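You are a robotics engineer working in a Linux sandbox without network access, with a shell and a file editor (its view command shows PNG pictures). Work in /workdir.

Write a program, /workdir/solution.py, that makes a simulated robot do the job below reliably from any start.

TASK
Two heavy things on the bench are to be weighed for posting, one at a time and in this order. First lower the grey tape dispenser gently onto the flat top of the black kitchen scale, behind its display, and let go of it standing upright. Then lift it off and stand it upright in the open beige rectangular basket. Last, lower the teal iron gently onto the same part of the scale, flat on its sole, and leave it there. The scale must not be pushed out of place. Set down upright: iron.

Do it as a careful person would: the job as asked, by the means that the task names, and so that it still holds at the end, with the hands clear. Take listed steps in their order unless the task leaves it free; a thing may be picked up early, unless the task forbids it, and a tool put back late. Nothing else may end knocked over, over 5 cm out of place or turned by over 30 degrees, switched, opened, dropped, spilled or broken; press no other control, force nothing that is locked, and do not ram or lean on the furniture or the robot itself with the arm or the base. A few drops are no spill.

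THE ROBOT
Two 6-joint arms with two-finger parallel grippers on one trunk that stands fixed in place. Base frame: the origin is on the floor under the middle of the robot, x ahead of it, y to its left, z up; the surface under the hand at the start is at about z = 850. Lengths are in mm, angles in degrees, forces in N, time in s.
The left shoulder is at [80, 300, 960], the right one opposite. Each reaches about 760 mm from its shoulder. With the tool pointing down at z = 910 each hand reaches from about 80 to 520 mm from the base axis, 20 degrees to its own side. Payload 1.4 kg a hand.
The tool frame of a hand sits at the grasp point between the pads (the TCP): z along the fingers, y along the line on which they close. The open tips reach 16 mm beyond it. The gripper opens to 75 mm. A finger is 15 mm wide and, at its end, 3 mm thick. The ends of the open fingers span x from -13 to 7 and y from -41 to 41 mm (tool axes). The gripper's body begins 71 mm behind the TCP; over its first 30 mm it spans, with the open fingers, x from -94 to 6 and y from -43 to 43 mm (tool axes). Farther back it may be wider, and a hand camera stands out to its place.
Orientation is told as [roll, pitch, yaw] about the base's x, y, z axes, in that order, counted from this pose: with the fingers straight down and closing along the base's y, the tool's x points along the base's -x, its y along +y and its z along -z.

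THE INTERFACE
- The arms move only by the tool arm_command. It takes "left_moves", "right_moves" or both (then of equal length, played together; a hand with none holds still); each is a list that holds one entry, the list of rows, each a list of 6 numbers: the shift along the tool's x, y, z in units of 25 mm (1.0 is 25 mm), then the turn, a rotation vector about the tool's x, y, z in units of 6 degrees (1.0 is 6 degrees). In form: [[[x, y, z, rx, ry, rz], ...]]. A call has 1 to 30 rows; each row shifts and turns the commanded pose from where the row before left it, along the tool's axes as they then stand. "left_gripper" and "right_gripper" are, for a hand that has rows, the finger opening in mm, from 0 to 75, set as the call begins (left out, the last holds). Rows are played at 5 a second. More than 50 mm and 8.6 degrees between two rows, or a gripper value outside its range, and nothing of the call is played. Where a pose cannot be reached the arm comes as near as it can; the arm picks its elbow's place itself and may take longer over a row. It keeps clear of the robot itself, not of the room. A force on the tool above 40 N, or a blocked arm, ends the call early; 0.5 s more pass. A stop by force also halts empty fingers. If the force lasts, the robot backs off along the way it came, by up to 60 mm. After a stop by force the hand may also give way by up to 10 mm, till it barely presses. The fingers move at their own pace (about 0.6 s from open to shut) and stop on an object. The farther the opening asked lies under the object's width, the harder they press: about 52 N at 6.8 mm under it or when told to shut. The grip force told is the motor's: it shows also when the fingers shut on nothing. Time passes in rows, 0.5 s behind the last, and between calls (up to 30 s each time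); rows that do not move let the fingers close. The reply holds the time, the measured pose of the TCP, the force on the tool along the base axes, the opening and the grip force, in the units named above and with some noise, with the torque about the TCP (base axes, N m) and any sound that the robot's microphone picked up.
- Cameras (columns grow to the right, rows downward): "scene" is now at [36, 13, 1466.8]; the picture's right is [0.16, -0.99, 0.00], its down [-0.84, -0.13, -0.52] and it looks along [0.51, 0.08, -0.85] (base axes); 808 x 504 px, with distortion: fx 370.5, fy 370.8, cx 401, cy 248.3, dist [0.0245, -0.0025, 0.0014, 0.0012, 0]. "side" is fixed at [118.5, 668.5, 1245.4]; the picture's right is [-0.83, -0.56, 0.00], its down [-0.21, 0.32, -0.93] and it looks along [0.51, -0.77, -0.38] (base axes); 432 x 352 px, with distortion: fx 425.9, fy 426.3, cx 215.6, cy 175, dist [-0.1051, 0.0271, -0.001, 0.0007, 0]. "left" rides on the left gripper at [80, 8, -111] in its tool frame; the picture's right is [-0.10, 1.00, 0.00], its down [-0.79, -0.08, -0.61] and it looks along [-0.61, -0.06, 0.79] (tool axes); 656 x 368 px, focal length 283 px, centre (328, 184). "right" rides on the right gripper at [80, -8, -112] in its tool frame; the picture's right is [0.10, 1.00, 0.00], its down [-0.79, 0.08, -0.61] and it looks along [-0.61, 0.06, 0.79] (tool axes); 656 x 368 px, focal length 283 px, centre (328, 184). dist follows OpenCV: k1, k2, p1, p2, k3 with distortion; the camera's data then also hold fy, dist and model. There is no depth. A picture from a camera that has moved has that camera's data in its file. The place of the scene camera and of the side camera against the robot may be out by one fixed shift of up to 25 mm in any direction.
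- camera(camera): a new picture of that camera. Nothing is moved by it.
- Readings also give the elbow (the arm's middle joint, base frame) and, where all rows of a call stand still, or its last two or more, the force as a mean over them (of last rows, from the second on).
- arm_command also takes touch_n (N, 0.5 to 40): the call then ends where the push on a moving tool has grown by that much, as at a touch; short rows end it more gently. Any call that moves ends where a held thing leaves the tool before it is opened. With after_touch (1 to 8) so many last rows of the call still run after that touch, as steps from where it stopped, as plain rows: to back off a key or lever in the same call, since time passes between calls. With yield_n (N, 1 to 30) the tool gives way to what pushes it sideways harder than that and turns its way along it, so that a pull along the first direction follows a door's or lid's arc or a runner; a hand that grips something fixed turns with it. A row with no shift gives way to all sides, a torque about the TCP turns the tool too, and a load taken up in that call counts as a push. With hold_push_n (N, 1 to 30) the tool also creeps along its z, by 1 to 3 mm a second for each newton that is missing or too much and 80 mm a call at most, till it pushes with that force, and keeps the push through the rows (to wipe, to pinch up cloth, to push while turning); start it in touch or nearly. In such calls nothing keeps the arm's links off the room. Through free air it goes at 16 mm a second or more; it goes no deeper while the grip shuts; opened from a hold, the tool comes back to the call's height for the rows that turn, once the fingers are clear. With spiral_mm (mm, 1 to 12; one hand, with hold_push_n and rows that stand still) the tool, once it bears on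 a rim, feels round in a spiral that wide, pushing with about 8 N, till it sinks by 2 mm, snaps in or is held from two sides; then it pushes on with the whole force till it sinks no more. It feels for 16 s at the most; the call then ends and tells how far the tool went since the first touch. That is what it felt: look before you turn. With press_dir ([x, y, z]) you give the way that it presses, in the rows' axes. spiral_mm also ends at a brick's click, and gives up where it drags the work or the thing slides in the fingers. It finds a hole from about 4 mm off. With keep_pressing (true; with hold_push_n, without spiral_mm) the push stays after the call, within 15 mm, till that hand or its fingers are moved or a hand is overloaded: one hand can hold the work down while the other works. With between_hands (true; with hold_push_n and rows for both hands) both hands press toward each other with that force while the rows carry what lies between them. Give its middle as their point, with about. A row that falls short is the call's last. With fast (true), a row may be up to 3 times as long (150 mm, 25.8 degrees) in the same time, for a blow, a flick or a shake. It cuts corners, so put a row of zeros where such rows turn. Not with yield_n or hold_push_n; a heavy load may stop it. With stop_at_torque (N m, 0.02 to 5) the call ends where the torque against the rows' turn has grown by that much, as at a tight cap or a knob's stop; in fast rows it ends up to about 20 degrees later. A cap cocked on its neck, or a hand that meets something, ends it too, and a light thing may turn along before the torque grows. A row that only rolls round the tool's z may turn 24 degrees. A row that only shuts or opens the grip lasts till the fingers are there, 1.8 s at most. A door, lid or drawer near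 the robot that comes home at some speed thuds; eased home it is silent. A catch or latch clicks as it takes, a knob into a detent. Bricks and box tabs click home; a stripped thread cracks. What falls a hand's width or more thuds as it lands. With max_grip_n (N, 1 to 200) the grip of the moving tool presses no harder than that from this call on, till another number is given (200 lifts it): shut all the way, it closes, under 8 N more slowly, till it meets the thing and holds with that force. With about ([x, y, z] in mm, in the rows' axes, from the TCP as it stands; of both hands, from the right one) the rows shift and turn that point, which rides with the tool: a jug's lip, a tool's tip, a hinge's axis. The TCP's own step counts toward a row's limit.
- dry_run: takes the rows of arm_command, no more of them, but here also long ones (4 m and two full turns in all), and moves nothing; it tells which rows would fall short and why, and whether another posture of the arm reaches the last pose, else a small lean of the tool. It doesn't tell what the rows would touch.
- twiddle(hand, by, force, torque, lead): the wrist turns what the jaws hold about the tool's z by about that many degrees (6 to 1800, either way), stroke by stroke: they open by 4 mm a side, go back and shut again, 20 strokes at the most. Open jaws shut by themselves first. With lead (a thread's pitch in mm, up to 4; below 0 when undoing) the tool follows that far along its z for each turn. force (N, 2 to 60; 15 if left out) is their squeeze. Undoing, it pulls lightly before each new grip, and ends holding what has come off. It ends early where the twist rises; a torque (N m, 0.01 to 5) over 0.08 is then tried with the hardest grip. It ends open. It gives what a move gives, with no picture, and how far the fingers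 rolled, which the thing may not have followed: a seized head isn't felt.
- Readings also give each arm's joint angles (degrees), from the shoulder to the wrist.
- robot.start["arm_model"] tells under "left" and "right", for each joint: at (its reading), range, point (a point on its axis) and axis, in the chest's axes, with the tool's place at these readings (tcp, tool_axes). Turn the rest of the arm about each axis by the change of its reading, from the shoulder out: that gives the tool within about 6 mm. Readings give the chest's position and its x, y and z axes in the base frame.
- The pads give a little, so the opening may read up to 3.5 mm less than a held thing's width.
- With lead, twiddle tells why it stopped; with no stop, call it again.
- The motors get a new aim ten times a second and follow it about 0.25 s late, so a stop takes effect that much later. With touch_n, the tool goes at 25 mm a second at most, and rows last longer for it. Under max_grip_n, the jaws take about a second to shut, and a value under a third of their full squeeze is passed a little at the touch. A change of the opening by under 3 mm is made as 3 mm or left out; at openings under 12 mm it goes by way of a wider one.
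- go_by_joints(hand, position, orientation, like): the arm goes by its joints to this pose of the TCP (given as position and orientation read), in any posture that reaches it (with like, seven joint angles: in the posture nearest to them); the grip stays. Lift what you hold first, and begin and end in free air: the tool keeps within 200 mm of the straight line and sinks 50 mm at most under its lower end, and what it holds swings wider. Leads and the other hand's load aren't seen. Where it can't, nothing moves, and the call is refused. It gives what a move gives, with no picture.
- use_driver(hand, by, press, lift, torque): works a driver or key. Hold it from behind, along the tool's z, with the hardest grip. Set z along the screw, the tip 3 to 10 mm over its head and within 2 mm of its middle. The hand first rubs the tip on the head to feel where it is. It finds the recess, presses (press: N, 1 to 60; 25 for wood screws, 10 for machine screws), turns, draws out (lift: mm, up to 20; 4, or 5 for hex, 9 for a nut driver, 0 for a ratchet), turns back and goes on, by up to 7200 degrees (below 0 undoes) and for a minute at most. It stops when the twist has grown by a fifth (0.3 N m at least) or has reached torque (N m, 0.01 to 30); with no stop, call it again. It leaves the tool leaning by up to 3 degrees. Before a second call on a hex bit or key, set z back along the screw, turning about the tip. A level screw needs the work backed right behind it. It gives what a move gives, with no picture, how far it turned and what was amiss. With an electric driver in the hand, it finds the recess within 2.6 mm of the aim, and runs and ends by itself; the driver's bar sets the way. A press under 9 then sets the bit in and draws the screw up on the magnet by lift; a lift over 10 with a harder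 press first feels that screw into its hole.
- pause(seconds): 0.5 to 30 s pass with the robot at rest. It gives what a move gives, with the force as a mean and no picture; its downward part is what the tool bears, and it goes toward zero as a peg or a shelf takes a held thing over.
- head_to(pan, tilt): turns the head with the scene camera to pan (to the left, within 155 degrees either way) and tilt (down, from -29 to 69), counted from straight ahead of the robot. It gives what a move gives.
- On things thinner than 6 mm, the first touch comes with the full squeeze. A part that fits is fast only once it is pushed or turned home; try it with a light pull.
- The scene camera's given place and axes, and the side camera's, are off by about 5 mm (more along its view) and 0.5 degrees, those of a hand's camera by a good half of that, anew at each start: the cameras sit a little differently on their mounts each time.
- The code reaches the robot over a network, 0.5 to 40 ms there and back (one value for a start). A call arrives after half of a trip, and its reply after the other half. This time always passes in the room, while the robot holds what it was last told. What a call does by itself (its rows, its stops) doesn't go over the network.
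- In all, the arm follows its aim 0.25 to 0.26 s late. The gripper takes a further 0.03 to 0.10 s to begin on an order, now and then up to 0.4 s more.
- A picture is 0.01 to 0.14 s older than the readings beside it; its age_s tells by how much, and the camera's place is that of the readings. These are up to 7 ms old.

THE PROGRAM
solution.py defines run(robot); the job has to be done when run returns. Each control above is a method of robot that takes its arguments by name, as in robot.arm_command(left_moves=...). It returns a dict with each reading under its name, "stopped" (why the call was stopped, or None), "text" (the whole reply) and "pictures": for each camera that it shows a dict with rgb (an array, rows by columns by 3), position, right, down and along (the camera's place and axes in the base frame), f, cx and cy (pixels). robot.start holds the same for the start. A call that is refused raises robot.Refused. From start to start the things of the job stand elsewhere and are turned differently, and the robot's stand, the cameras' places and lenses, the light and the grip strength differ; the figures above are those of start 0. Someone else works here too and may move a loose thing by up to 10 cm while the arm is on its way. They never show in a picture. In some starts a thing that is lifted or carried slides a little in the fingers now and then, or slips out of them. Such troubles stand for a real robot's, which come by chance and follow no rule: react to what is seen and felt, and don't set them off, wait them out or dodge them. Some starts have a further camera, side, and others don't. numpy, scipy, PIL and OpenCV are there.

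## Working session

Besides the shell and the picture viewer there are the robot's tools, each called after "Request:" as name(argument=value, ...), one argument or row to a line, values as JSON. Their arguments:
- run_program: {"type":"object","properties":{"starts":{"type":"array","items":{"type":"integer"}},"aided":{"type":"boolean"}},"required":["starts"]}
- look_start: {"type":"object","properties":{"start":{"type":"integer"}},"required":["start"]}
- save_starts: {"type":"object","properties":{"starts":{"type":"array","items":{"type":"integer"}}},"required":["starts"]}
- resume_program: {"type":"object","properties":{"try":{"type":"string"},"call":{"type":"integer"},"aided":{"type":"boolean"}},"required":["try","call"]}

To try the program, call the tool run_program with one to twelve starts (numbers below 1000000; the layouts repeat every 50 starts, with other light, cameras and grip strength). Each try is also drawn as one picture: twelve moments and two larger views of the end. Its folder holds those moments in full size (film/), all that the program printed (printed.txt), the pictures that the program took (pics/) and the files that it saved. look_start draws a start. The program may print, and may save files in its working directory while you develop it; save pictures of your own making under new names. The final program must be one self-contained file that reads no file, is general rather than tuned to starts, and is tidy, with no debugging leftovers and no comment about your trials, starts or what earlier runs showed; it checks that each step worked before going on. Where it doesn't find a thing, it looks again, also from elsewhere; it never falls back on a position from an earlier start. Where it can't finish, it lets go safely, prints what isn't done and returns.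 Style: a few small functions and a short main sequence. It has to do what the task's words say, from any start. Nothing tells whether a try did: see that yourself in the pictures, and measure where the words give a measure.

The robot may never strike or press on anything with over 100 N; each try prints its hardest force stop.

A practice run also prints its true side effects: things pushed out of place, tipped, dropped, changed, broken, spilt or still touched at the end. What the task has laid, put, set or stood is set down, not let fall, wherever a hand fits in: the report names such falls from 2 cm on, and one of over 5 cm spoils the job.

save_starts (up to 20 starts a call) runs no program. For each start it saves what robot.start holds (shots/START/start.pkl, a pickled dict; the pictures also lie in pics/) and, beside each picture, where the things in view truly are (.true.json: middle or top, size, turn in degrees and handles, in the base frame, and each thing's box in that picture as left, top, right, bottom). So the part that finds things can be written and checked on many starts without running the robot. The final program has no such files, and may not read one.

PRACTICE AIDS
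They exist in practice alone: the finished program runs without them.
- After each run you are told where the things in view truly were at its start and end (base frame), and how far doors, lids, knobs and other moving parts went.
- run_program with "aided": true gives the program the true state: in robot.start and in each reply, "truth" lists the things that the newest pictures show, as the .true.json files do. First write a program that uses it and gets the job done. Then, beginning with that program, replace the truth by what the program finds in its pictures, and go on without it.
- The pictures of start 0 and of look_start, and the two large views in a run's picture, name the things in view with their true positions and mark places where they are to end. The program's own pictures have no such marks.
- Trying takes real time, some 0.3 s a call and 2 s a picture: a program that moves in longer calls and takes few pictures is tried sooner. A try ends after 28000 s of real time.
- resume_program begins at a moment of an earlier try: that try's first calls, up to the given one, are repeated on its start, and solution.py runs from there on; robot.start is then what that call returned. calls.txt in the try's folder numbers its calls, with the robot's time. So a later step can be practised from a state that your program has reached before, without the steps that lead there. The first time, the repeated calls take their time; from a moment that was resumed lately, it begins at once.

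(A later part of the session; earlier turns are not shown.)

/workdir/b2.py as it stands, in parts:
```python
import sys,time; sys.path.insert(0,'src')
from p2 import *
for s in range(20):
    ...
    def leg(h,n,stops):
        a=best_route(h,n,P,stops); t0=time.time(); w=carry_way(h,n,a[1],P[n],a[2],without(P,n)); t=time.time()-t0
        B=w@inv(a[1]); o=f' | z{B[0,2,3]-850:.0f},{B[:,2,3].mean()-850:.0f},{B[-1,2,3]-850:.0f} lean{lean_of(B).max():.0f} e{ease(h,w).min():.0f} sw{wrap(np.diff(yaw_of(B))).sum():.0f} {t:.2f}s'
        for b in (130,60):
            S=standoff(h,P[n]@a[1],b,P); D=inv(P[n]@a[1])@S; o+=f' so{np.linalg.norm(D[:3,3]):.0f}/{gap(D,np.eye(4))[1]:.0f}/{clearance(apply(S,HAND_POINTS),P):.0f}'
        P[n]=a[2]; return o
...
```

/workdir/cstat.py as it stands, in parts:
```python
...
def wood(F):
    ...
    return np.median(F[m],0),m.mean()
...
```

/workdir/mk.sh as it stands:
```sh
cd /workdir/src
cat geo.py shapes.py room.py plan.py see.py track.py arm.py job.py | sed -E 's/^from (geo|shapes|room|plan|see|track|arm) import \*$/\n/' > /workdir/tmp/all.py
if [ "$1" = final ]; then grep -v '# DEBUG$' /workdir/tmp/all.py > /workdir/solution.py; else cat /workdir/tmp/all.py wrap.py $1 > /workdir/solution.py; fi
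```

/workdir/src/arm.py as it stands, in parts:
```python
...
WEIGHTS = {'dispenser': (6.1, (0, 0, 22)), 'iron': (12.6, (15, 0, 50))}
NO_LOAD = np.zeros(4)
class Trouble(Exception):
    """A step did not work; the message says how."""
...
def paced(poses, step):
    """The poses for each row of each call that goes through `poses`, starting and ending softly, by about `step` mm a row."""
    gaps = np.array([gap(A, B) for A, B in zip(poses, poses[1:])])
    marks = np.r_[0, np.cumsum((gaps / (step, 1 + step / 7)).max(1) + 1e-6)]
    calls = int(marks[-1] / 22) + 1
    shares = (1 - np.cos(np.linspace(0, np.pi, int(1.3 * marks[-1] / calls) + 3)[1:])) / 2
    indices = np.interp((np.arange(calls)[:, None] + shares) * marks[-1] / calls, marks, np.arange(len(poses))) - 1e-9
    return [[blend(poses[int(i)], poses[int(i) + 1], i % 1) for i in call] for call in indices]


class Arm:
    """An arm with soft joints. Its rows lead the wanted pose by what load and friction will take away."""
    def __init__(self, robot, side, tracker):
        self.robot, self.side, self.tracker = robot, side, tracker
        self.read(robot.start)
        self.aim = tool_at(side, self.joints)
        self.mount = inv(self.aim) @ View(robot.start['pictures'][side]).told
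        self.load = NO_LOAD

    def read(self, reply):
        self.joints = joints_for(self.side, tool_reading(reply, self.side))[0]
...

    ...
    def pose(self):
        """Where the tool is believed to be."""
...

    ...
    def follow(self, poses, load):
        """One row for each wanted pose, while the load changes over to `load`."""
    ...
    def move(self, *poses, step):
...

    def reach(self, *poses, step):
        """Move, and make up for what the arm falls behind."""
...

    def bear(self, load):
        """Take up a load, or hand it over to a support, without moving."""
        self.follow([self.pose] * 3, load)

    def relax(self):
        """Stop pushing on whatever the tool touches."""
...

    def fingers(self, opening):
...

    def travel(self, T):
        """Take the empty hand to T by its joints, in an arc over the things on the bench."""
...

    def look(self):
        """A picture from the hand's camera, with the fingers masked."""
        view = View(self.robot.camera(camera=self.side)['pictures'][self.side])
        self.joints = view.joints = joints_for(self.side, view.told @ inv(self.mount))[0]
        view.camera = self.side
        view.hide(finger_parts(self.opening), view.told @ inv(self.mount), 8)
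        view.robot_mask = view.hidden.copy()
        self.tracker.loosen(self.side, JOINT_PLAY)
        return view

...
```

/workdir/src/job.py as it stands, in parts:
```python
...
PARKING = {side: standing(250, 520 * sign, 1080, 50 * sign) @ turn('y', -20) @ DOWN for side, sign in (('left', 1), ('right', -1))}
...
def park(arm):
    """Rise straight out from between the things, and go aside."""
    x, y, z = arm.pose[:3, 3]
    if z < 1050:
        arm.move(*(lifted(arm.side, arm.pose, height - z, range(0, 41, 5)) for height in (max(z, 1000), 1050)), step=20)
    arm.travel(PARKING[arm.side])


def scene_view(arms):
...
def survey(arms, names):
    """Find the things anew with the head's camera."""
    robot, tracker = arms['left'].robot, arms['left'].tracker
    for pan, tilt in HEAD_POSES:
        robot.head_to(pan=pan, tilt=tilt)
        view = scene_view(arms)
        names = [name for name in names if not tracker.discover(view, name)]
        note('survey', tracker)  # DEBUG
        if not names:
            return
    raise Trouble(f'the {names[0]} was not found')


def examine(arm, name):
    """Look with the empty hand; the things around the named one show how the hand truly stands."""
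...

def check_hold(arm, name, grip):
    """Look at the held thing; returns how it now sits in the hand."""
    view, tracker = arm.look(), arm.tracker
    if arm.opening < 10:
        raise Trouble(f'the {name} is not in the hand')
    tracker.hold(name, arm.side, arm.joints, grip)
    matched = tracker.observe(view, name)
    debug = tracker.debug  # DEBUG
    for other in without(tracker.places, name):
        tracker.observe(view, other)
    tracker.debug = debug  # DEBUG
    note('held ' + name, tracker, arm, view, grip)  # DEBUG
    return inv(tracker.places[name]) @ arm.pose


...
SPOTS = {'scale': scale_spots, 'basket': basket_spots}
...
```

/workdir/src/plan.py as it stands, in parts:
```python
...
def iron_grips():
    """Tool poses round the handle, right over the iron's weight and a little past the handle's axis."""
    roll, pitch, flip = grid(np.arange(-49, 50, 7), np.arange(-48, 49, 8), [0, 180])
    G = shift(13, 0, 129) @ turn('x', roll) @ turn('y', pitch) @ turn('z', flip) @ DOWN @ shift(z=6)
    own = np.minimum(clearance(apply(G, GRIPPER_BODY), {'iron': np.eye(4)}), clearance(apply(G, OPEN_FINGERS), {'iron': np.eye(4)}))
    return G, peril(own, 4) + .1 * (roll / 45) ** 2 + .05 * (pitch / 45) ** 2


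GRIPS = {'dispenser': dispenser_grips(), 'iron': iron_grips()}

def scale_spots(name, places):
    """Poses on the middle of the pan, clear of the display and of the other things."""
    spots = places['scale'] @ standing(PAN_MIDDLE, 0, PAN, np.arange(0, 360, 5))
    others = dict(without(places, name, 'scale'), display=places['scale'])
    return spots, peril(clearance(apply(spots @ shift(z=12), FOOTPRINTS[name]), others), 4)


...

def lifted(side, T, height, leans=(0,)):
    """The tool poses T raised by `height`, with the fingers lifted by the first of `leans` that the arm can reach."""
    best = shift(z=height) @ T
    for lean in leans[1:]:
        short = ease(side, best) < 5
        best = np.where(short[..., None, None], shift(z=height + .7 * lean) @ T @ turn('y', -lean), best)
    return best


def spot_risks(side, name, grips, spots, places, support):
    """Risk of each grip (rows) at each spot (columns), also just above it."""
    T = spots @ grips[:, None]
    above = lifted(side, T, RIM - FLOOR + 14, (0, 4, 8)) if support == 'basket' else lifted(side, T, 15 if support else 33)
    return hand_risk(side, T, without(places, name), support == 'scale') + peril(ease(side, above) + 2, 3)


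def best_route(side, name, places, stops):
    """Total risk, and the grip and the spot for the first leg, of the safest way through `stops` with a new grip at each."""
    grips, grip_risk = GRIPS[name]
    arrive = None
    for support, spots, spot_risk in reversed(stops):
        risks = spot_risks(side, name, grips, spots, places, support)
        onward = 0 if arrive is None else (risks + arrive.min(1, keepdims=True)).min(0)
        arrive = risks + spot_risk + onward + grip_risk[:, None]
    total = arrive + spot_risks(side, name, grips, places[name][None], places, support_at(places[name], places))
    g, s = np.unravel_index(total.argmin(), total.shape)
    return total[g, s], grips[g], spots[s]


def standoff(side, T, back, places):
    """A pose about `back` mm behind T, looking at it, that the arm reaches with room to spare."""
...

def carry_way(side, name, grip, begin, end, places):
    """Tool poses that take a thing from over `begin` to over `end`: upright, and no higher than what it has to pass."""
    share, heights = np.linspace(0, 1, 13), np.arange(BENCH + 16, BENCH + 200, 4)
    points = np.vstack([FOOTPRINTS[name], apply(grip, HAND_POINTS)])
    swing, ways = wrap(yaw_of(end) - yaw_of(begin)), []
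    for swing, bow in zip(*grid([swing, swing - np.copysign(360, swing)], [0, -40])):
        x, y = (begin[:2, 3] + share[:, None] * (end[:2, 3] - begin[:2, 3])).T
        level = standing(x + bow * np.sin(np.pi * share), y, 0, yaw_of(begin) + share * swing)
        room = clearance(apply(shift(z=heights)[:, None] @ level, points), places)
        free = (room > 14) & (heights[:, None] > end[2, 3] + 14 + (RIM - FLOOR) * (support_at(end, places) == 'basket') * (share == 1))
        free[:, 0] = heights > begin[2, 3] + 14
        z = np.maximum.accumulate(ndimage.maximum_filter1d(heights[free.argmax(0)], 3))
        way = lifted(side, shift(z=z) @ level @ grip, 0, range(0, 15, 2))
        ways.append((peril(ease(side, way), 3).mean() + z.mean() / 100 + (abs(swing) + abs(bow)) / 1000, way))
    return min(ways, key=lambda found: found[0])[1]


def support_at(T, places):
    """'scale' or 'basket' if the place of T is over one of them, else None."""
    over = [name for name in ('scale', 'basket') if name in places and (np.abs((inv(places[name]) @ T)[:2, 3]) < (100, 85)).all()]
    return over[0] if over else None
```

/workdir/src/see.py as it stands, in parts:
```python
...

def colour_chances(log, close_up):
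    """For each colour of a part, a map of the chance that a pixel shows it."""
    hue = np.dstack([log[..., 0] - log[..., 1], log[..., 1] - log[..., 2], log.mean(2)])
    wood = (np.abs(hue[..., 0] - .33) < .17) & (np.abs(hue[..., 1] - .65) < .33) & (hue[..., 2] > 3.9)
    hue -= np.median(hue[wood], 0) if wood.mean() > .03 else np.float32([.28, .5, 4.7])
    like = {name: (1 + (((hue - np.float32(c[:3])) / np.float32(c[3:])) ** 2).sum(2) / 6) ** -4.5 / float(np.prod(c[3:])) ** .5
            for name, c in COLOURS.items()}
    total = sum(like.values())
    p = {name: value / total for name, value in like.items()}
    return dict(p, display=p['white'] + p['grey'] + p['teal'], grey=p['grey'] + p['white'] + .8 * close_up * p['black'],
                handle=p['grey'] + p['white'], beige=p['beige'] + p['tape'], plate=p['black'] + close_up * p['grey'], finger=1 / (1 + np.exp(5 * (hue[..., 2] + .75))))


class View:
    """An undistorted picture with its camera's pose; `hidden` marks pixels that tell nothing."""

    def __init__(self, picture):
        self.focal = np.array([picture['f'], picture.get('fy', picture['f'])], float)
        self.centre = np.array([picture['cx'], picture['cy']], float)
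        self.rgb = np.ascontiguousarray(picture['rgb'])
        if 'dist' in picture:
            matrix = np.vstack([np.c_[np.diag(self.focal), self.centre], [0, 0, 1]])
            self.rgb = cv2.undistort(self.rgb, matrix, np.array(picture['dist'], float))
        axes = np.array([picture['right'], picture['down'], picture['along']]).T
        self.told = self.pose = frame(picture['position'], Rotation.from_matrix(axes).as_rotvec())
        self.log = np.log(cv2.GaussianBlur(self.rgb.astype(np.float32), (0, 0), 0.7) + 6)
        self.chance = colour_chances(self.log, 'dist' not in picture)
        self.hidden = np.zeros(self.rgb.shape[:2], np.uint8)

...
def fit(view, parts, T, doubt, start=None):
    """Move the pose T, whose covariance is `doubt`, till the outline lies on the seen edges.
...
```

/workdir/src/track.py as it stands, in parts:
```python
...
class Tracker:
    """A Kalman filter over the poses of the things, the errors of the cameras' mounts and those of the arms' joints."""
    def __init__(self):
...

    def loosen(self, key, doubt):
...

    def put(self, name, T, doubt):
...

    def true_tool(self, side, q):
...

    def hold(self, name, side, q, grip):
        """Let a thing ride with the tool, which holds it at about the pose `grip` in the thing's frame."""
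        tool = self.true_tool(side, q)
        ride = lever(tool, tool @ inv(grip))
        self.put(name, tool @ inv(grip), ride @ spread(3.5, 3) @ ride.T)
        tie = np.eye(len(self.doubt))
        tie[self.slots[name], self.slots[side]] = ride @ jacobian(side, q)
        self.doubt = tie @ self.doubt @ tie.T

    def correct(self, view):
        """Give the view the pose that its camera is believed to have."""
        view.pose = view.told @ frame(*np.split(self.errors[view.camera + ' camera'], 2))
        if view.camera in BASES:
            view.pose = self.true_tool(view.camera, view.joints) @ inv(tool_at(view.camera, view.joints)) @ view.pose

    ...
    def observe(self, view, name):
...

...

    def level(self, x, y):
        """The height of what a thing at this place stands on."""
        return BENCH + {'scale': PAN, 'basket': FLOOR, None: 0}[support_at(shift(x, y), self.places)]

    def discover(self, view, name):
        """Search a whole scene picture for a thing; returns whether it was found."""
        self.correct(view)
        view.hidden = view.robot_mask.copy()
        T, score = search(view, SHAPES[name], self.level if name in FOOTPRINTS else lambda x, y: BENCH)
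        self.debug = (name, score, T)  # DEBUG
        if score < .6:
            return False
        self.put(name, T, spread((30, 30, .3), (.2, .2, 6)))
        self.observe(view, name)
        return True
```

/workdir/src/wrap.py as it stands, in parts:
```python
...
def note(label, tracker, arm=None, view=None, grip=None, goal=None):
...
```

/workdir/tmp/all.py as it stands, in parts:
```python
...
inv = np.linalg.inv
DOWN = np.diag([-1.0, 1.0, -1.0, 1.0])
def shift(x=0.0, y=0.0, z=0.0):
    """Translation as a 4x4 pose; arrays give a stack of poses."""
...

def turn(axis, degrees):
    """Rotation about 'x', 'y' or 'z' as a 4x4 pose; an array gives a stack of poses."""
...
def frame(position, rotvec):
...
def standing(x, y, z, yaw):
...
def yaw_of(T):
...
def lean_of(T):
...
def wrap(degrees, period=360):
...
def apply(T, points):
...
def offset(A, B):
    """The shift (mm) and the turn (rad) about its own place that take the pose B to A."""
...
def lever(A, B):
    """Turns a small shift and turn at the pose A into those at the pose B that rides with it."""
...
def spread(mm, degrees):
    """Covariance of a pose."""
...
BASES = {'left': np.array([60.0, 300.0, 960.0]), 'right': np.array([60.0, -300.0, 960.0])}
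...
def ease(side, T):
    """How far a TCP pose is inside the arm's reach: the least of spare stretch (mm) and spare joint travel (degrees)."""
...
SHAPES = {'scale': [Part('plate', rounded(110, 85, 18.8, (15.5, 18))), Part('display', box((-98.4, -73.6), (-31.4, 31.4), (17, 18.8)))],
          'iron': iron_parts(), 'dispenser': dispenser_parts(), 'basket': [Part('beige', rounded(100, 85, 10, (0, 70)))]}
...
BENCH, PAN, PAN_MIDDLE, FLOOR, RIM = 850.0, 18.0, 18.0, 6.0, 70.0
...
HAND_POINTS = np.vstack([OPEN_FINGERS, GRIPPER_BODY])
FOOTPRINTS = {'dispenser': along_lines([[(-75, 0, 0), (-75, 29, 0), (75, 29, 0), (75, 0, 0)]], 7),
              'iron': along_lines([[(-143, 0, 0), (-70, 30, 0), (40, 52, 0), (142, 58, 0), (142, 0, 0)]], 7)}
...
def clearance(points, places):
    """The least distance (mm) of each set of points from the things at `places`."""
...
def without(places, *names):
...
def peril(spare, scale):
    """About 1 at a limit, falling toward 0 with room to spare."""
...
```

View /workdir/tmp/v.png

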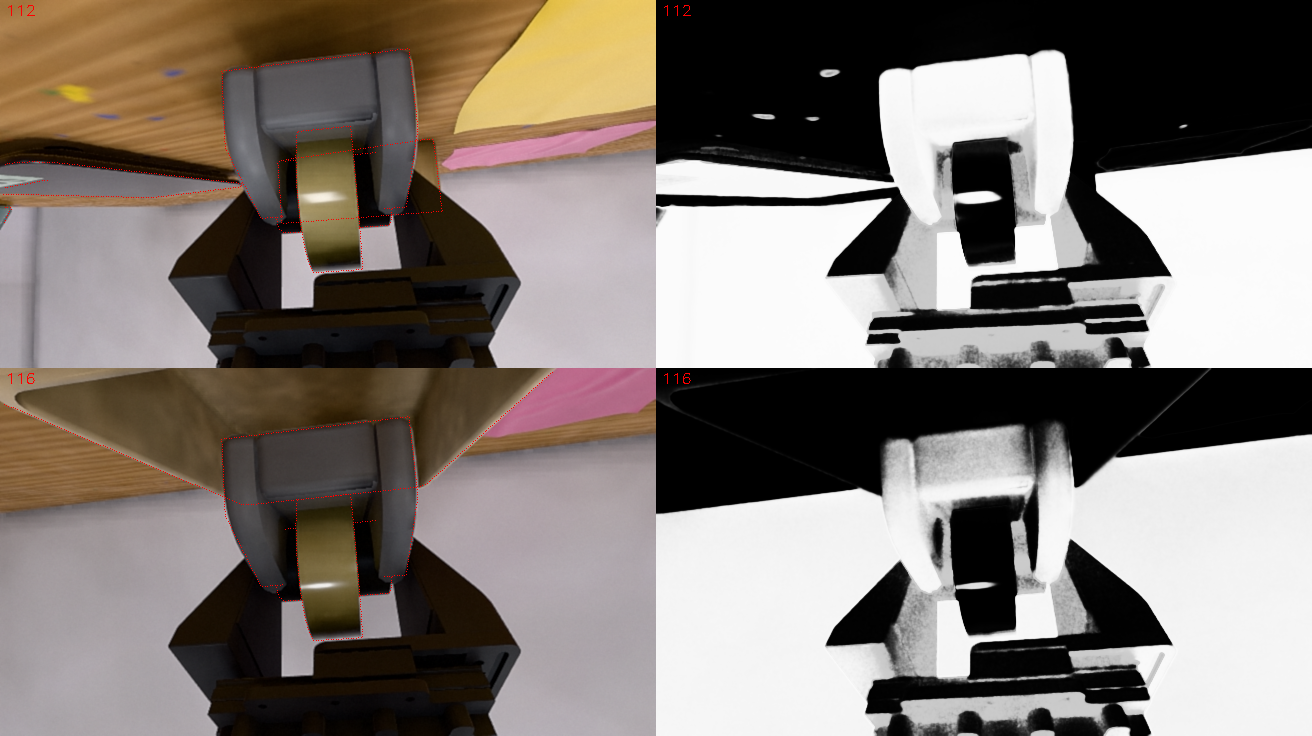

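```bash
cd /workdir/src; python3 - <<'E'
def sub(p,a,b):
    s=open(p).read(); assert a in s,(p,a); open(p,'w').write(s.replace(a,b,1))
# colour reference
sub('see.py','''def colour_chances(log, close_up):
    """For each colour of a part, a map of the chance that a pixel shows it."""''','''def colour_chances(log, close_up, woods):
    """For each colour of a part, a map of the chance that a pixel shows it; `woods` gathers this camera's views of the bench's colour."""''')
sub('see.py','''    hue -= np.median(hue[wood], 0) if wood.mean() > .03 else np.float32([.28, .5, 4.7])
''','''    woods.append(np.median(hue[wood], 0) if wood.mean() > .03 else np.float32([.28, .5, 4.7]))
    hue -= np.r_[np.median(woods, 0)[:2], woods[-1][2]]
''')
sub('see.py','def __init__(self, picture):','def __init__(self, picture, woods=None):')
sub('see.py',"colour_chances(self.log, 'dist' not in picture)","colour_chances(self.log, 'dist' not in picture, [] if woods is None else woods)")
# iron grip over its weight
sub('plan.py',"G = shift(13, 0, 129) @ turn('x', roll) @ turn('y', pitch) @ turn('z', flip) @ DOWN @ shift(z=6)","G = shift(14, 0, 129) @ turn('x', roll) @ turn('y', pitch) @ turn('z', flip) @ DOWN @ shift(x=6, z=6)")
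sub('plan.py',"    return spots, peril(clearance(apply(spots @ shift(z=12), FOOTPRINTS[name]), others), 4)",
"    lengthwise = (inv(places['scale']) @ spots)[:, 0, 0] ** 2\n    return spots, peril(clearance(apply(spots @ shift(z=12), FOOTPRINTS[name]), others), 4) + .3 * lengthwise * (name == 'iron')")
sub('plan.py','''    total = arrive + spot_risks(side, name, grips, places[name][None], places, support_at(places[name], places))
''','''    total = arrive + spot_risks(side, name, grips, places[name][None], places, support_at(places[name], places))
    total += np.abs(wrap(yaw_of(spots) - yaw_of(places[name]))) / 3000
    for share in (.25, .5, .75):
        total += peril(ease(side, shift(z=35) @ between(places[name], spots, share) @ grips[:, None]) + 10, 3)
''')
s=open('plan.py').read()
a=s.index('def carry_way'); b=s.index('def support_at')
s=s[:a]+'''def carry_way(side, name, grip, begin, end, places):
    """Tool poses that take a thing from over `begin` to over `end`: upright, and no higher than what it has to pass."""
    share, heights = np.linspace(0, 1, 13), np.arange(BENCH, BENCH + 240, 4)
    level = between(begin, end, share)
    level[:, 2, 3] = 0
    room = clearance(apply(shift(z=heights)[:, None] @ level, np.vstack([FOOTPRINTS[name], apply(grip, HAND_POINTS)])), places)
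    z = np.maximum(heights[(room > 14).argmax(0)] + 8, max(begin[2, 3], end[2, 3]) + CARRY_HEIGHT)
    z = np.maximum.accumulate(ndimage.maximum_filter1d(z, 3))
    return lifted(side, shift(z=z) @ level @ grip, 0, range(0, 15, 2))


def basket_entry(side, grip, spot):
    """Tool poses that dip the near end of the dispenser into the basket first, and then the far end."""
    height, pitch, ahead = np.array([(12, 10, 6), (-8, 10, 6), (-10, 10, -2), (-24, 4, -2)]).T
    far = np.sign(grip[0, 2])
    poses = spot @ shift(far * (ahead - 75), 0, RIM - FLOOR + height) @ turn('y', -far * pitch) @ shift(far * 75) @ grip
    return lifted(side, poses, 0, range(0, 7, 2))


'''+s[b:]
s=s.replace('''def best_route(''','''def between(A, B, share):
    """Upright poses on the way from A to B."""
    place = A[:3, 3] + np.array(share)[..., None] * (B[..., :3, 3] - A[:3, 3])
    return standing(*place.T, yaw_of(A) + share * wrap(yaw_of(B) - yaw_of(A)))


def best_route(''',1)
s=s.replace("GRIPS = {","CARRY_HEIGHT = 22\nGRIPS = {",1)
s=s.replace('''def lifted(''','''SPOTS = {'scale': scale_spots, 'basket': basket_spots, None: bench_spots}


def lifted(''',1)
open('plan.py','w').write(s)
# tracker
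s=open('track.py').read()
a=s.index('    def hold('); b=s.index('    def correct(')
s=s[:a]+s[b:]
s=s.replace('''    def level(self''','''    def observe_held(self, view, name, grip):
        """How a thing sits in the hand, which it may have slid down in since it had the pose `grip` in the thing's frame."""
        self.correct(view)
        view.hidden = view.robot_mask.copy()
        tool = self.true_tool(view.camera, view.joints)
        ride = lever(tool, tool @ inv(grip))
        fits = [fit(view, SHAPES[name], shift(z=-drop) @ tool @ inv(grip), ride @ spread(3.5, 3) @ ride.T) for drop in range(0, 37, 9)]
        scores = [matched * (count > 25) - .01 * i for i, (_, _, matched, count) in enumerate(fits)]
        T = fits[np.argmax(scores)][0] if max(scores) > .2 else tool @ inv(grip)
        self.debug = (name, max(scores), fits[np.argmax(scores)][3], offset(T, tool @ inv(grip)), np.argmax(scores), T)  # DEBUG
        self.put(name, T, 0)
        return inv(T) @ tool

    def level(self''',1)
s=s.replace('''        self.observe(view, name)
        return True''','''        self.observe(view, name)
        self.loosen(name, spread((9, 9, 0), (0, 0, 4)) * (name == 'basket'))
        return True

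    def find(self, view, name):
        """Look for a thing near its last place, then everywhere; returns whether it was found."""
        if name in self.places:
            self.loosen(name, spread((4, 4, 0), (0, 0, 3)))
            if self.observe(view, name) > .33:
                return True
        return self.discover(view, name)''',1)
open('track.py','w').write(s)
# arm
sub('arm.py','''    calls = int(marks[-1] / 22) + 1
    shares = (1 - np.cos(np.linspace(0, np.pi, int(1.3 * marks[-1] / calls) + 3)[1:])) / 2
''','''    calls = int(marks[-1] / 17) + 1
    time = np.linspace(0, 1, int(1.4 * marks[-1] / calls) + 6)[1:]
    shares = np.r_[time - np.sin(2 * np.pi * time) / (2 * np.pi), 1]
''')
sub('arm.py',"        self.load = NO_LOAD\n\n    def read","        self.load, self.grip, self.woods = NO_LOAD, None, []\n\n    def read")
sub('arm.py',"view = View(self.robot.camera(camera=self.side)['pictures'][self.side])","view = View(self.robot.camera(camera=self.side)['pictures'][self.side], self.woods)")
sub('arm.py',"self.follow([self.pose] * 3, load)","self.follow([self.pose] * 4, load)")
sub('arm.py','''    def look(self):''','''    def go_by_joints(self, T):
        """Also makes sure of the commanded pose, which the rows only change."""
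        angles = Rotation.from_matrix((T @ DOWN)[:3, :3]).as_euler('xyz', degrees=True)
        self.aim = T
        self.read(self.robot.go_by_joints(hand=self.side, position=T[:3, 3].tolist(), orientation=angles.tolist()))

    def look(self):''')
s=open('job.py').read()
s=s.replace('''    arm.travel(PARKING[arm.side])
''','''    arm.travel(PARKING[arm.side])
    arm.go_by_joints(PARKING[arm.side])
''').replace('tracker.discover(view, name)]','tracker.find(view, name)]')
s=s[:s.index('def check_hold')]+'''def check_hold(arm, name):
    """Look at how the thing sits in the hand, and at what is around it."""
    if arm.opening < 10:
        raise Trouble(f'the {name} is not in the hand')
    view, tracker = arm.look(), arm.tracker
    before = arm.grip  # DEBUG
    arm.grip = tracker.observe_held(view, name, arm.grip)
    debug = tracker.debug  # DEBUG
    for other in without(tracker.places, name):
        tracker.observe(view, other)
    tracker.put(name, arm.pose @ inv(arm.grip), 0)
    tracker.debug = debug  # DEBUG
    note('held ' + name, tracker, arm, view, before)  # DEBUG


def take(arm, name, grip):
    """Close in on a thing, looking twice, grip it and lift it a little; returns where it stood."""
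    places = arm.tracker.places
    arm.travel(standoff(arm.side, places[name] @ grip, 130, places))
    examine(arm, name)
    arm.move(standoff(arm.side, places[name] @ grip, 60, places), step=20)
    examine(arm, name)
    origin = places[name]
    arm.reach(origin @ grip @ shift(z=-25), origin @ grip, step=10)
    arm.grip = inv(origin) @ arm.pose
    arm.fingers(0)
    check_hold(arm, name)
    return origin


def carry(arm, name, begin, end):
    """Lift the held thing from over `begin` and take it over `end`."""
    places, (weight, centre) = arm.tracker.places, WEIGHTS[name]
    arm.bear(weight * np.r_[1, apply(inv(arm.grip), [centre])[0]])
    arm.move(carry_way(arm.side, name, arm.grip, begin, end, without(places, name))[0], step=12)
    check_hold(arm, name)
    way = carry_way(arm.side, name, arm.grip, begin, end, without(places, name))
    if support_at(end, places) == 'basket':
        way = [*way[:-1], basket_entry(arm.side, arm.grip, end)[0]]
    arm.move(*way, step=25)
    note('over', arm.tracker, arm, goal=way[-1])  # DEBUG
    check_hold(arm, name)


def enter_basket(arm, name, spot):
    """Bring the held thing down past the rim; if it comes down on the rim, lift it, look and try again."""
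    for _ in range(3):
        way = basket_entry(arm.side, arm.grip, arm.tracker.places['basket'] @ spot)
        arm.reach(way[0], step=8)
        note('above', arm.tracker, arm, goal=way[0])  # DEBUG
        arm.move(*way[1:], step=7)
        note('in', arm.tracker, arm, goal=way[-1])  # DEBUG
        if arm.pose[2, 3] < way[-1][2, 3] + 8:
            return
        arm.move(way[0], step=8)
        check_hold(arm, name)
    raise Trouble(f'the {name} does not go into the basket')


def set_down(arm, T):
    """Lower the tool toward the pose T till the support stops it, and hand the weight over."""
    arm.move(shift(z=10) @ T, step=10)
    note('near', arm.tracker, arm, goal=shift(z=10) @ T)  # DEBUG
    for depth in range(6, 40, 8):
        arm.move(shift(z=-depth) @ T, step=4)
        if arm.pose[2, 3] > T[2, 3] - depth + 3:
            break
    note('touch', arm.tracker, arm, goal=T)  # DEBUG
    arm.relax()
    note('relax', arm.tracker, arm, goal=T)  # DEBUG


def let_go(arm, name):
    """Open the hand and draw it back."""
    tracker, T = arm.tracker, arm.pose
    if arm.grip is not None:
        left = T @ inv(arm.grip)
        tracker.put(name, standing(*left[:2, 3], tracker.level(*left[:2, 3]), yaw_of(left)), spread((5, 5, .5), (.3, .3, 3)))
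    arm.fingers(75)
    arm.grip, T = None, arm.pose
    arm.move(shift(z=6) @ T @ shift(z=-20), shift(z=15) @ standoff(arm.side, T, 60, tracker.places), standoff(arm.side, T, 130, tracker.places), step=15)


def move_thing(arm, name, grip, support, spot):
    """Take a thing and stand it on a spot of the support (or of the bench), following the support if it is seen anew."""
    places = arm.tracker.places
    spot = inv(places.get(support, np.eye(4))) @ spot
    origin = take(arm, name, grip)
    carry(arm, name, origin, places.get(support, np.eye(4)) @ spot)
    if support == 'basket':
        enter_basket(arm, name, spot)
    set_down(arm, places.get(support, np.eye(4)) @ spot @ arm.grip)
    let_go(arm, name)


def plan_leg(arm, name, supports):
    """The grip, the support and the spot for the next move; a thing that stands awkwardly is first turned on the bench."""
    places = arm.tracker.places

    def route(*supports):
        return best_route(arm.side, name, places, [(support, *SPOTS[support](name, places)) for support in supports])
    risk, grip, spot = route(*supports)
    if risk > 1.2 and name == 'dispenser' and not support_at(places[name], places):
        detour = route(None, *supports)
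        if detour[0] < risk - .3:
            print('PLAN turn', round(risk, 2), round(detour[0], 2), detour[1][:3, 3], round(180 - lean_of(detour[1])))  # DEBUG
            return detour[1], None, detour[2]
    if supports[0] == 'basket':
        for back in (200, 130):
            arm.travel(standoff(arm.side, shift(z=20) @ spot @ grip, back, places))
            examine(arm, 'basket')
        risk, grip, spot = route(*supports)
    local = inv(places[supports[0]]) @ spot  # DEBUG
    print('PLAN', name, supports, round(risk, 2), grip[:3, 3], round(180 - lean_of(grip)), 'spot', local[:2, 3], round(yaw_of(local)))  # DEBUG
    return grip, supports[0], spot


def recover(arms, arm, name):
    """Set down what is still in the hand, clear the view and look at everything anew."""
    if arm.grip is not None and arm.opening > 10:
        height = (arm.pose @ inv(arm.grip))[2, 3] - BENCH
        for _ in range(int(height / 10) + 2):
            T = shift(z=-10) @ arm.pose
            arm.move(T, step=4)
            if arm.pose[2, 3] > T[2, 3] + 5:
                break
    arm.relax()
    let_go(arm, name)
    park(arm)
    survey(arms, ['scale', 'basket', name])


def stands_well(name, support, places):
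    local = inv(places[support]) @ places[name]
    return support_at(places[name], places) == support and (support == 'basket' or np.hypot(local[0, 3] - PAN_MIDDLE, local[1, 3]) < 25)


def bring(arms, arm, name, supports):
    """Stand a thing on the first of the supports, so that it can go on to the others."""
    for _ in range(10):
        reached = False
        try:
            grip, support, spot = plan_leg(arm, name, supports)
            move_thing(arm, name, grip, support, spot)
            reached = support == supports[0]
            examine(arm, name)
        except Trouble as trouble:
            print(f'Trouble: {trouble}.')
            recover(arms, arm, name)
        if reached and stands_well(name, supports[0], arm.tracker.places):
            return
    raise Trouble(f'the {name} could not be stood on the {supports[0]}')


def run(robot):
    tracker = Tracker()
    arms = {side: Arm(robot, side, tracker) for side in BASES}
    for arm in arms.values():
        park(arm)
    survey(arms, ['scale', 'basket', 'iron', 'dispenser'])
    bring(arms, arms['left'], 'dispenser', ['scale', 'basket'])
    bring(arms, arms['left'], 'dispenser', ['basket'])
    park(arms['left'])
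    bring(arms, arms['right'], 'iron', ['scale'])
    park(arms['right'])
'''
open('job.py','w').write(s)
E
cd /workdir; sh mk.sh; python3 b2.py | cut -c1-200
```

```text
 0 | z40,43,44 lean0 e21 sw24 0.07s so130/15/34 so60/0/8 | z44,83,104 lean8 e6 sw75 0.08s so130/0/29 so60/0/8 | z40,43,44 lean0 e13 sw22 0.06s so130/0/100 so60/0/29
 1 | z40,43,44 lean0 e23 sw-21 0.08s so130/0/34 so60/0/8 | z44,81,107 lean8 e5 sw-15 0.08s so130/0/100 so60/24/19 | z40,42,44 lean0 e13 sw112 0.06s so130/0/100 so60/0/18
 2 | z40,43,44 lean0 e35 sw-29 0.07s so130/0/45 so60/0/8 | z44,80,100 lean8 e8 sw63 0.08s so130/8/35 so60/0/8 | z40,55,101 lean7 e7 sw126 0.05s so130/0/41 so60/16/18
 3 | z44,45,54 lean14 e-22 sw-59 0.07s so130/32/100 so60/8/8 | z44,80,96 lean0 e11 sw-38 0.07s so130/15/30 so60/8/8 | z40,43,44 lean0 e11 sw45 0.06s so130/8/100 so60/8/21
 4 | z40,43,44 lean0 e22 sw-48 0.07s so130/0/46 so60/0/8 | z44,80,96 lean0 e30 sw8 0.08s so130/0/100 so60/32/24 | z40,44,44 lean0 e11 sw25 0.05s so130/15/100 so60/0/22
 5 | z40,43,44 lean0 e21 sw11 0.07s so130/0/34 so60/0/8 | z44,80,101 lean4 e5 sw21 0.08s so130/0/100 so60/24/19 | z40,42,44 lean0 e16 sw99 0.06s so130/0/100 so60/0/21
 6 | z40,43,44 lean0 e45 sw-11 0.07s so130/0/46 so60/0/8 | z44,73,104 lean6 e6 sw16 0.09s so130/0/100 so60/32/24 | z40,43,44 lean0 e6 sw83 0.05s so130/0/100 so60/0/21
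 7 | z40,44,44 lean0 e7 sw79 0.07s so130/24/100 so60/8/8 | z44,73,107 lean8 e10 sw121 0.08s so130/15/100 so60/16/14 | z40,44,44 lean0 e12 sw0 0.05s so91/16/40 so60/0/30
 8 | z40,43,44 lean0 e45 sw-7 0.08s so130/0/46 so60/0/8 | z44,77,107 lean8 e7 sw-6 0.07s so130/0/100 so60/32/24 | z40,42,44 lean0 e17 sw119 0.06s so130/8/100 so60/0/18
 9 | z40,43,44 lean0 e21 sw22 0.07s so130/15/34 so60/0/8 | z44,78,100 lean4 e6 sw71 0.08s so130/0/40 so60/0/8 | z40,44,44 lean0 e13 sw8 0.06s so130/39/100 so60/0/29
10 | z40,43,44 lean0 e16 sw-92 0.08s so130/0/29 so60/0/8 | z44,82,102 lean6 e5 sw58 0.08s so130/0/29 so60/0/8 | z40,42,44 lean0 e12 sw108 0.06s so130/0/100 so60/0/18
11 | z47,46,44 lean6 e5 sw67 0.08s so130/24/100 so60/16/8 | z44,83,96 lean0 e16 sw100 0.09s so130/15/30 so60/0/8 | z44,44,44 lean0 e7 sw1 0.06s so111/15/42 so60/0/16
12 | z40,43,44 lean0 e12 sw-18 0.07s so130/0/33 so60/0/8 | z44,76,101 lean14 e-12 sw0 0.07s so130/8/34 so60/0/8 | z44,44,44 lean0 e17 sw-2 0.05s so130/0/100 so60/0/36
13 | z40,44,44 lean0 e19 sw-61 0.07s so130/15/34 so60/0/8 | z44,81,104 lean8 e6 sw-10 0.07s so130/0/29 so60/0/8 | z40,42,44 lean0 e11 sw122 0.05s so130/0/41 so60/8/17
14 | z40,43,44 lean0 e22 sw-54 0.07s so130/0/34 so60/0/8 | z44,81,100 lean4 e6 sw50 0.07s so130/0/40 so60/0/8 | z40,43,44 lean0 e16 sw14 0.05s so111/0/100 so60/0/33
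15 | z47,53,54 lean14 e-41 sw-102 0.07s so130/32/100 so60/24/8 | z44,84,96 lean0 e29 sw-19 0.07s so130/0/100 so60/16/14 | z40,43,44 lean0 e11 sw129 0.05s so130/16/49 so60/0/18
16 | z40,42,44 lean0 e17 sw-85 0.07s so130/0/34 so60/0/8 | z44,74,116 lean14 e6 sw46 0.09s so130/0/100 so60/32/24 | z40,43,44 lean0 e24 sw53 0.06s so130/0/41 so60/16/18
17 | z40,43,44 lean0 e17 sw-58 0.08s so130/0/34 so60/0/8 | z44,80,96 lean0 e15 sw57 0.08s so130/0/100 so60/32/24 | z40,43,44 lean0 e15 sw113 0.05s so130/0/49 so60/0/17
18 | z44,44,44 lean0 e17 sw-46 0.07s so130/15/34 so60/0/8 | z44,77,107 lean8 e9 sw-47 0.07s so130/0/100 so60/24/19 | z40,43,44 lean0 e13 sw83 0.05s so130/8/100 so60/0/18
19 | z44,44,44 lean0 e39 sw-5 0.07s so130/0/34 so60/0/8 | z44,83,102 lean6 e5 sw58 0.08s so130/0/29 so60/0/8 | z40,43,44 lean0 e6 sw104 0.05s so130/0/100 so60/8/21
```

```bash
cd /workdir/src; python3 - <<'E'
def sub(p,a,b):
    s=open(p).read(); assert a in s,(p,a); open(p,'w').write(s.replace(a,b,1))
s=open('plan.py').read()
a=s.index('def lifted'); b=s.index('def spot_risks')
s=s[:a]+'''def lifted(side, T, height, leans=(0,)):
    """The tool poses T raised by `height`, with the fingers lifted by the least of `leans` that brings them well into reach."""
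    options = np.array([shift(z=height + .7 * lean) @ T @ turn('y', -lean) for lean in leans])
    best = np.minimum(ease(side, options), 5).argmax(0)
    return np.take_along_axis(options, best[None, ..., None, None], 0)[0]


'''+s[b:]
a=s.index('def carry_way'); b=s.index('def basket_entry')
s=s[:a]+'''def carry_way(side, name, grip, begin, end, places):
    """Tool poses that take a thing from over `begin` to over `end`: upright, and no higher than what it has to pass."""
    level = between(begin, end, np.linspace(0, 1, 13))
    level[:, 2, 3] = BENCH
    heights = np.arange(CARRY_HEIGHTS['scale'], 240, 4)
    room = clearance(apply(shift(z=heights)[:, None] @ level, np.vstack([FOOTPRINTS[name], apply(grip, HAND_POINTS)])), places)
    ends = [CARRY_HEIGHTS[support_at(T, places)] for T in (begin, end)]
    margin = min(12, *(room[np.searchsorted(heights, z), i] - 3 for z, i in zip(ends, (0, -1))))
    z = heights[(room > margin).argmax(0)] + 4
    z[[0, -1]] = ends
    return lifted(side, shift(z=ndimage.maximum_filter1d(z, 3)) @ level @ grip, 0, range(0, 15, 2))


'''+s[b:]
s=s.replace("CARRY_HEIGHT = 22\n","CARRY_HEIGHTS = {None: 40, 'scale': 40, 'basket': RIM + 16}\n")
s=s.replace("""    above = lifted(side, T, RIM - FLOOR + 14, (0, 4, 8)) if support == 'basket' else lifted(side, T, 15 if support else 33)
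""","""    above = lifted(side, T, BENCH + CARRY_HEIGHTS[support] - spots[:, 2, 3], (0, 4, 8) if support == 'basket' else (0,))
""")
s=s.replace("""shift(z=35) @ between(places[name], spots, share) @ grips[:, None]) + 10, 3)""","""shift(z=30) @ between(places[name], spots, share) @ grips[:, None]) + 6, 3)""")
open('plan.py','w').write(s)
E
cd /workdir; sed -i 's/a=best_route(h,n,P,stops); t0/a=best_route(h,n,P,stops); r=a[0]; t0/; s/ {t:.2f}s/ r{r:.2f} {gs(a[1])}/; s/for b in (130,60)/for b in ()/' b2.py; sh mk.sh; python3 b2.py | cut -c1-200
```

```text
 0 | z44,44,44 lean0 e21 sw24 r0.14 (10,23,40R) | z44,75,94 lean6 e6 sw75 r0.13 (16,27,47R) | z44,44,44 lean0 e11 sw22 r0.20 (21,126,-13R)
 1 | z44,44,44 lean0 e23 sw-21 r1.00 (10,23,40R) | z44,76,99 lean8 e8 sw-15 r0.96 (36,63,66R) | z44,44,44 lean0 e13 sw112 r0.10 (15,121,40R)
 2 | z44,44,44 lean0 e7 sw-104 r0.83 (2,22,-10C) | z44,82,94 lean6 e11 sw-42 r0.67 (16,27,47R) | z44,44,44 lean0 e20 sw124 r0.25 (14,121,44C)
 3 | z44,44,44 lean0 e7 sw-64 r0.33 (2,22,-20C) | z44,71,88 lean0 e15 sw-33 r0.10 (16,27,47R) | z44,44,44 lean0 e11 sw45 r0.06 (17,121,24R)
 4 | z44,44,44 lean0 e22 sw-48 r0.70 (10,23,30R) | z44,74,88 lean0 e33 sw8 r0.65 (36,63,66R) | z44,44,44 lean0 e10 sw25 r0.09 (22,126,-23R)
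 5 | z44,44,44 lean0 e21 sw11 r0.67 (10,23,40R) | z44,75,91 lean2 e10 sw21 r0.66 (36,63,66R) | z44,44,44 lean0 e16 sw99 r0.08 (13,121,40C)
 6 | z44,44,44 lean0 e45 sw-11 r0.86 (10,23,30R) | z44,68,96 lean6 e9 sw16 r0.84 (36,63,66R) | z44,44,44 lean0 e21 sw88 r0.12 (14,121,48C)
 7 | z44,44,44 lean0 e7 sw79 r0.79 (2,22,-10C) | z44,68,96 lean6 e7 sw121 r0.70 (36,63,66R) | z44,44,44 lean0 e12 sw0 r0.07 (7,125,-16C)
 8 | z44,44,44 lean0 e45 sw-7 r0.62 (10,23,30R) | z44,72,94 lean6 e10 sw-6 r0.59 (36,63,66R) | z44,44,44 lean0 e16 sw119 r0.09 (16,121,32R)
 9 | z44,44,44 lean0 e21 sw22 r0.22 (10,23,40R) | z44,72,92 lean4 e9 sw71 r0.22 (22,32,53R) | z44,44,44 lean0 e12 sw8 r0.05 (7,124,-8C)
10 | z44,44,44 lean0 e16 sw-92 r0.16 (16,27,47R) | z44,76,94 lean6 e5 sw52 r0.12 (16,27,47R) | z44,44,44 lean0 e12 sw108 r0.10 (16,121,32R)
11 | z44,44,44 lean0 e18 sw-68 r0.36 (2,22,20C) | z44,78,92 lean6 e6 sw55 r0.32 (2,22,40C) | z44,44,44 lean0 e19 sw6 r0.06 (13,121,40C)
12 | z44,44,44 lean0 e12 sw-18 r296.90 (2,22,40C) | z44,70,93 lean14 e-10 sw0 r299.66 (26,38,58C) | z44,44,44 lean0 e17 sw-2 r0.11 (7,125,-14C)
13 | z44,44,44 lean0 e19 sw-61 r0.18 (10,23,40R) | z44,75,94 lean6 e7 sw-10 r0.13 (16,27,47R) | z44,44,44 lean0 e11 sw122 r0.22 (14,121,44R)
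14 | z44,44,44 lean0 e22 sw-54 r0.19 (10,23,40R) | z44,75,92 lean4 e9 sw50 r0.17 (22,32,53R) | z44,44,44 lean0 e16 sw14 r0.06 (21,124,-7R)
15 | z52,49,44 lean14 e-7 sw-107 r15.69 (2,22,-20C) | z44,78,88 lean0 e33 sw-14 r0.90 (36,63,66R) | z44,44,44 lean0 e12 sw124 r0.09 (12,121,32C)
16 | z44,44,44 lean0 e17 sw-85 r5.69 (10,23,40R) | z44,70,105 lean12 e6 sw46 r5.65 (36,63,66R) | z44,44,44 lean0 e23 sw53 r0.19 (14,121,44C)
17 | z44,44,44 lean0 e17 sw-58 r0.94 (10,23,40R) | z44,74,88 lean0 e18 sw57 r0.92 (36,63,66R) | z44,44,44 lean0 e15 sw113 r0.10 (13,121,40C)
18 | z44,44,44 lean0 e17 sw-46 r0.65 (10,23,40R) | z44,72,96 lean6 e10 sw-47 r0.61 (36,63,66R) | z44,44,44 lean0 e13 sw83 r0.07 (17,121,24R)
19 | z44,44,44 lean0 e39 sw-5 r0.12 (10,23,40R) | z44,77,94 lean6 e6 sw58 r0.12 (16,27,47R) | z44,44,44 lean0 e21 sw104 r0.12 (13,121,39C)
```

Request:
run_program(
  starts=[8],
  aided=true,
)

```text
start 8: the program ran to its end; ended at 190 s after 85 calls; force stops 0; side effects: none; picture: runs/018_start8/film.png
truly, at the start (base frame, mm): tape dispenser middle [435.0, 243.0, 886.0], turned 132.0 degrees; kitchen scale pan top [478.0, 0.0, 868.0], turned -90.0 degrees; scrap basket top [710.0, 120.0, 856.0], turned 113.0 degrees; iron middle [542.0, -292.0, 926.0], turned 146.0 degrees; felt square middle [442.0, 438.0, 851.0], its own corners [[350.0, 548.0, 851.0], [331.0, 352.0, 851.0], [528.0, 332.0, 852.0], [548.0, 528.0, 851.0]], 100% lying open; iron heat dial middle [530.0, -284.0, 929.0], turned to 0.0 degrees (shut 0.0, open 270.0); kitchen scale tare button middle [374.0, -55.0, 869.0], slid to -0.0 (shut 0.0, open 2.0); kitchen scale middle [460.0, 0.0, 859.0], turned -90.0 degrees; foil board middle [170.0, -650.0, 852.0], turned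 -180.0 degrees; tailors chalk drawer middle [536.0, 47.0, 688.0], slid to 0.0 (shut 0.0, open 382.0); linen square middle [715.0, 436.0, 851.0], its own corners [[606.0, 533.0, 852.0], [615.0, 338.0, 851.0], [812.0, 346.0, 853.0], [803.0, 540.0, 853.0]], 100% lying open; scrap basket middle [710.0, 120.0, 885.0], turned 113.0 degrees
truly, at the end (base frame, mm): tape dispenser middle [721.0, 126.0, 892.0], turned 124.0 degrees; kitchen scale pan top [473.0, 17.0, 868.0], turned -83.0 degrees; scrap basket top [710.0, 120.0, 856.0], turned 113.0 degrees; iron middle [462.0, -10.0, 944.0], turned -95.0 degrees; foil board middle [170.0, -650.0, 852.0], turned -180.0 degrees; embossing mill crank middle [50.0, -733.0, 1001.0], turned to 0.0 degrees (shut 0.0, open 1080.0); felt square middle [442.0, 438.0, 851.0], its own corners [[350.0, 548.0, 851.0], [331.0, 352.0, 851.0], [528.0, 332.0, 852.0], [548.0, 528.0, 851.0]], 100% lying open; drum carder crank middle [546.0, 720.0, 996.0], turned to 0.0 degrees (shut 0.0, open 360.0); embossing mill bed middle [150.0, -850.0, 885.0], slid to 0.0 (shut 0.0, open 200.0); embossing mill pattern roll middle [50.0, -850.0, 916.0], turned to 0.0 degrees (shut 0.0, open 360.0)
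truly, parts that move: iron heat dial turns from 0 (shut) to 270 (open) degrees: 0 at the start, 0 to 0 on the way, 0 at the end; kitchen scale tare button slides from 0 (shut) to 2 (open) mm: -0 at the start, -0 to -0 on the way, -0 at the end; tailors chalk drawer slides from 0 (shut) to 382 (open) mm: 0 at the start, 0 to 0 on the way, 0 at the end; embossing mill crank turns from 0 (shut) to 1080 (open) degrees: 0 at the start, 0 to 0 on the way, 0 at the end; embossing mill bed slides from 0 (shut) to 200 (open) mm: 0 at the start, 0 to 0 on the way, 0 at the end; embossing mill pattern roll turns from 0 (shut) to 360 (open) degrees: 0 at the start, 0 to 0 on the way, 0 at the end; drum carder crank turns from 0 (shut) to 360 (open) degrees: 0 at the start, 0 to 0 on the way, 0 at the end; big beads drawer slides from 0 (shut) to 382 (open) mm: 0 at the start, 0 to 0 on the way, 0 at the end
```

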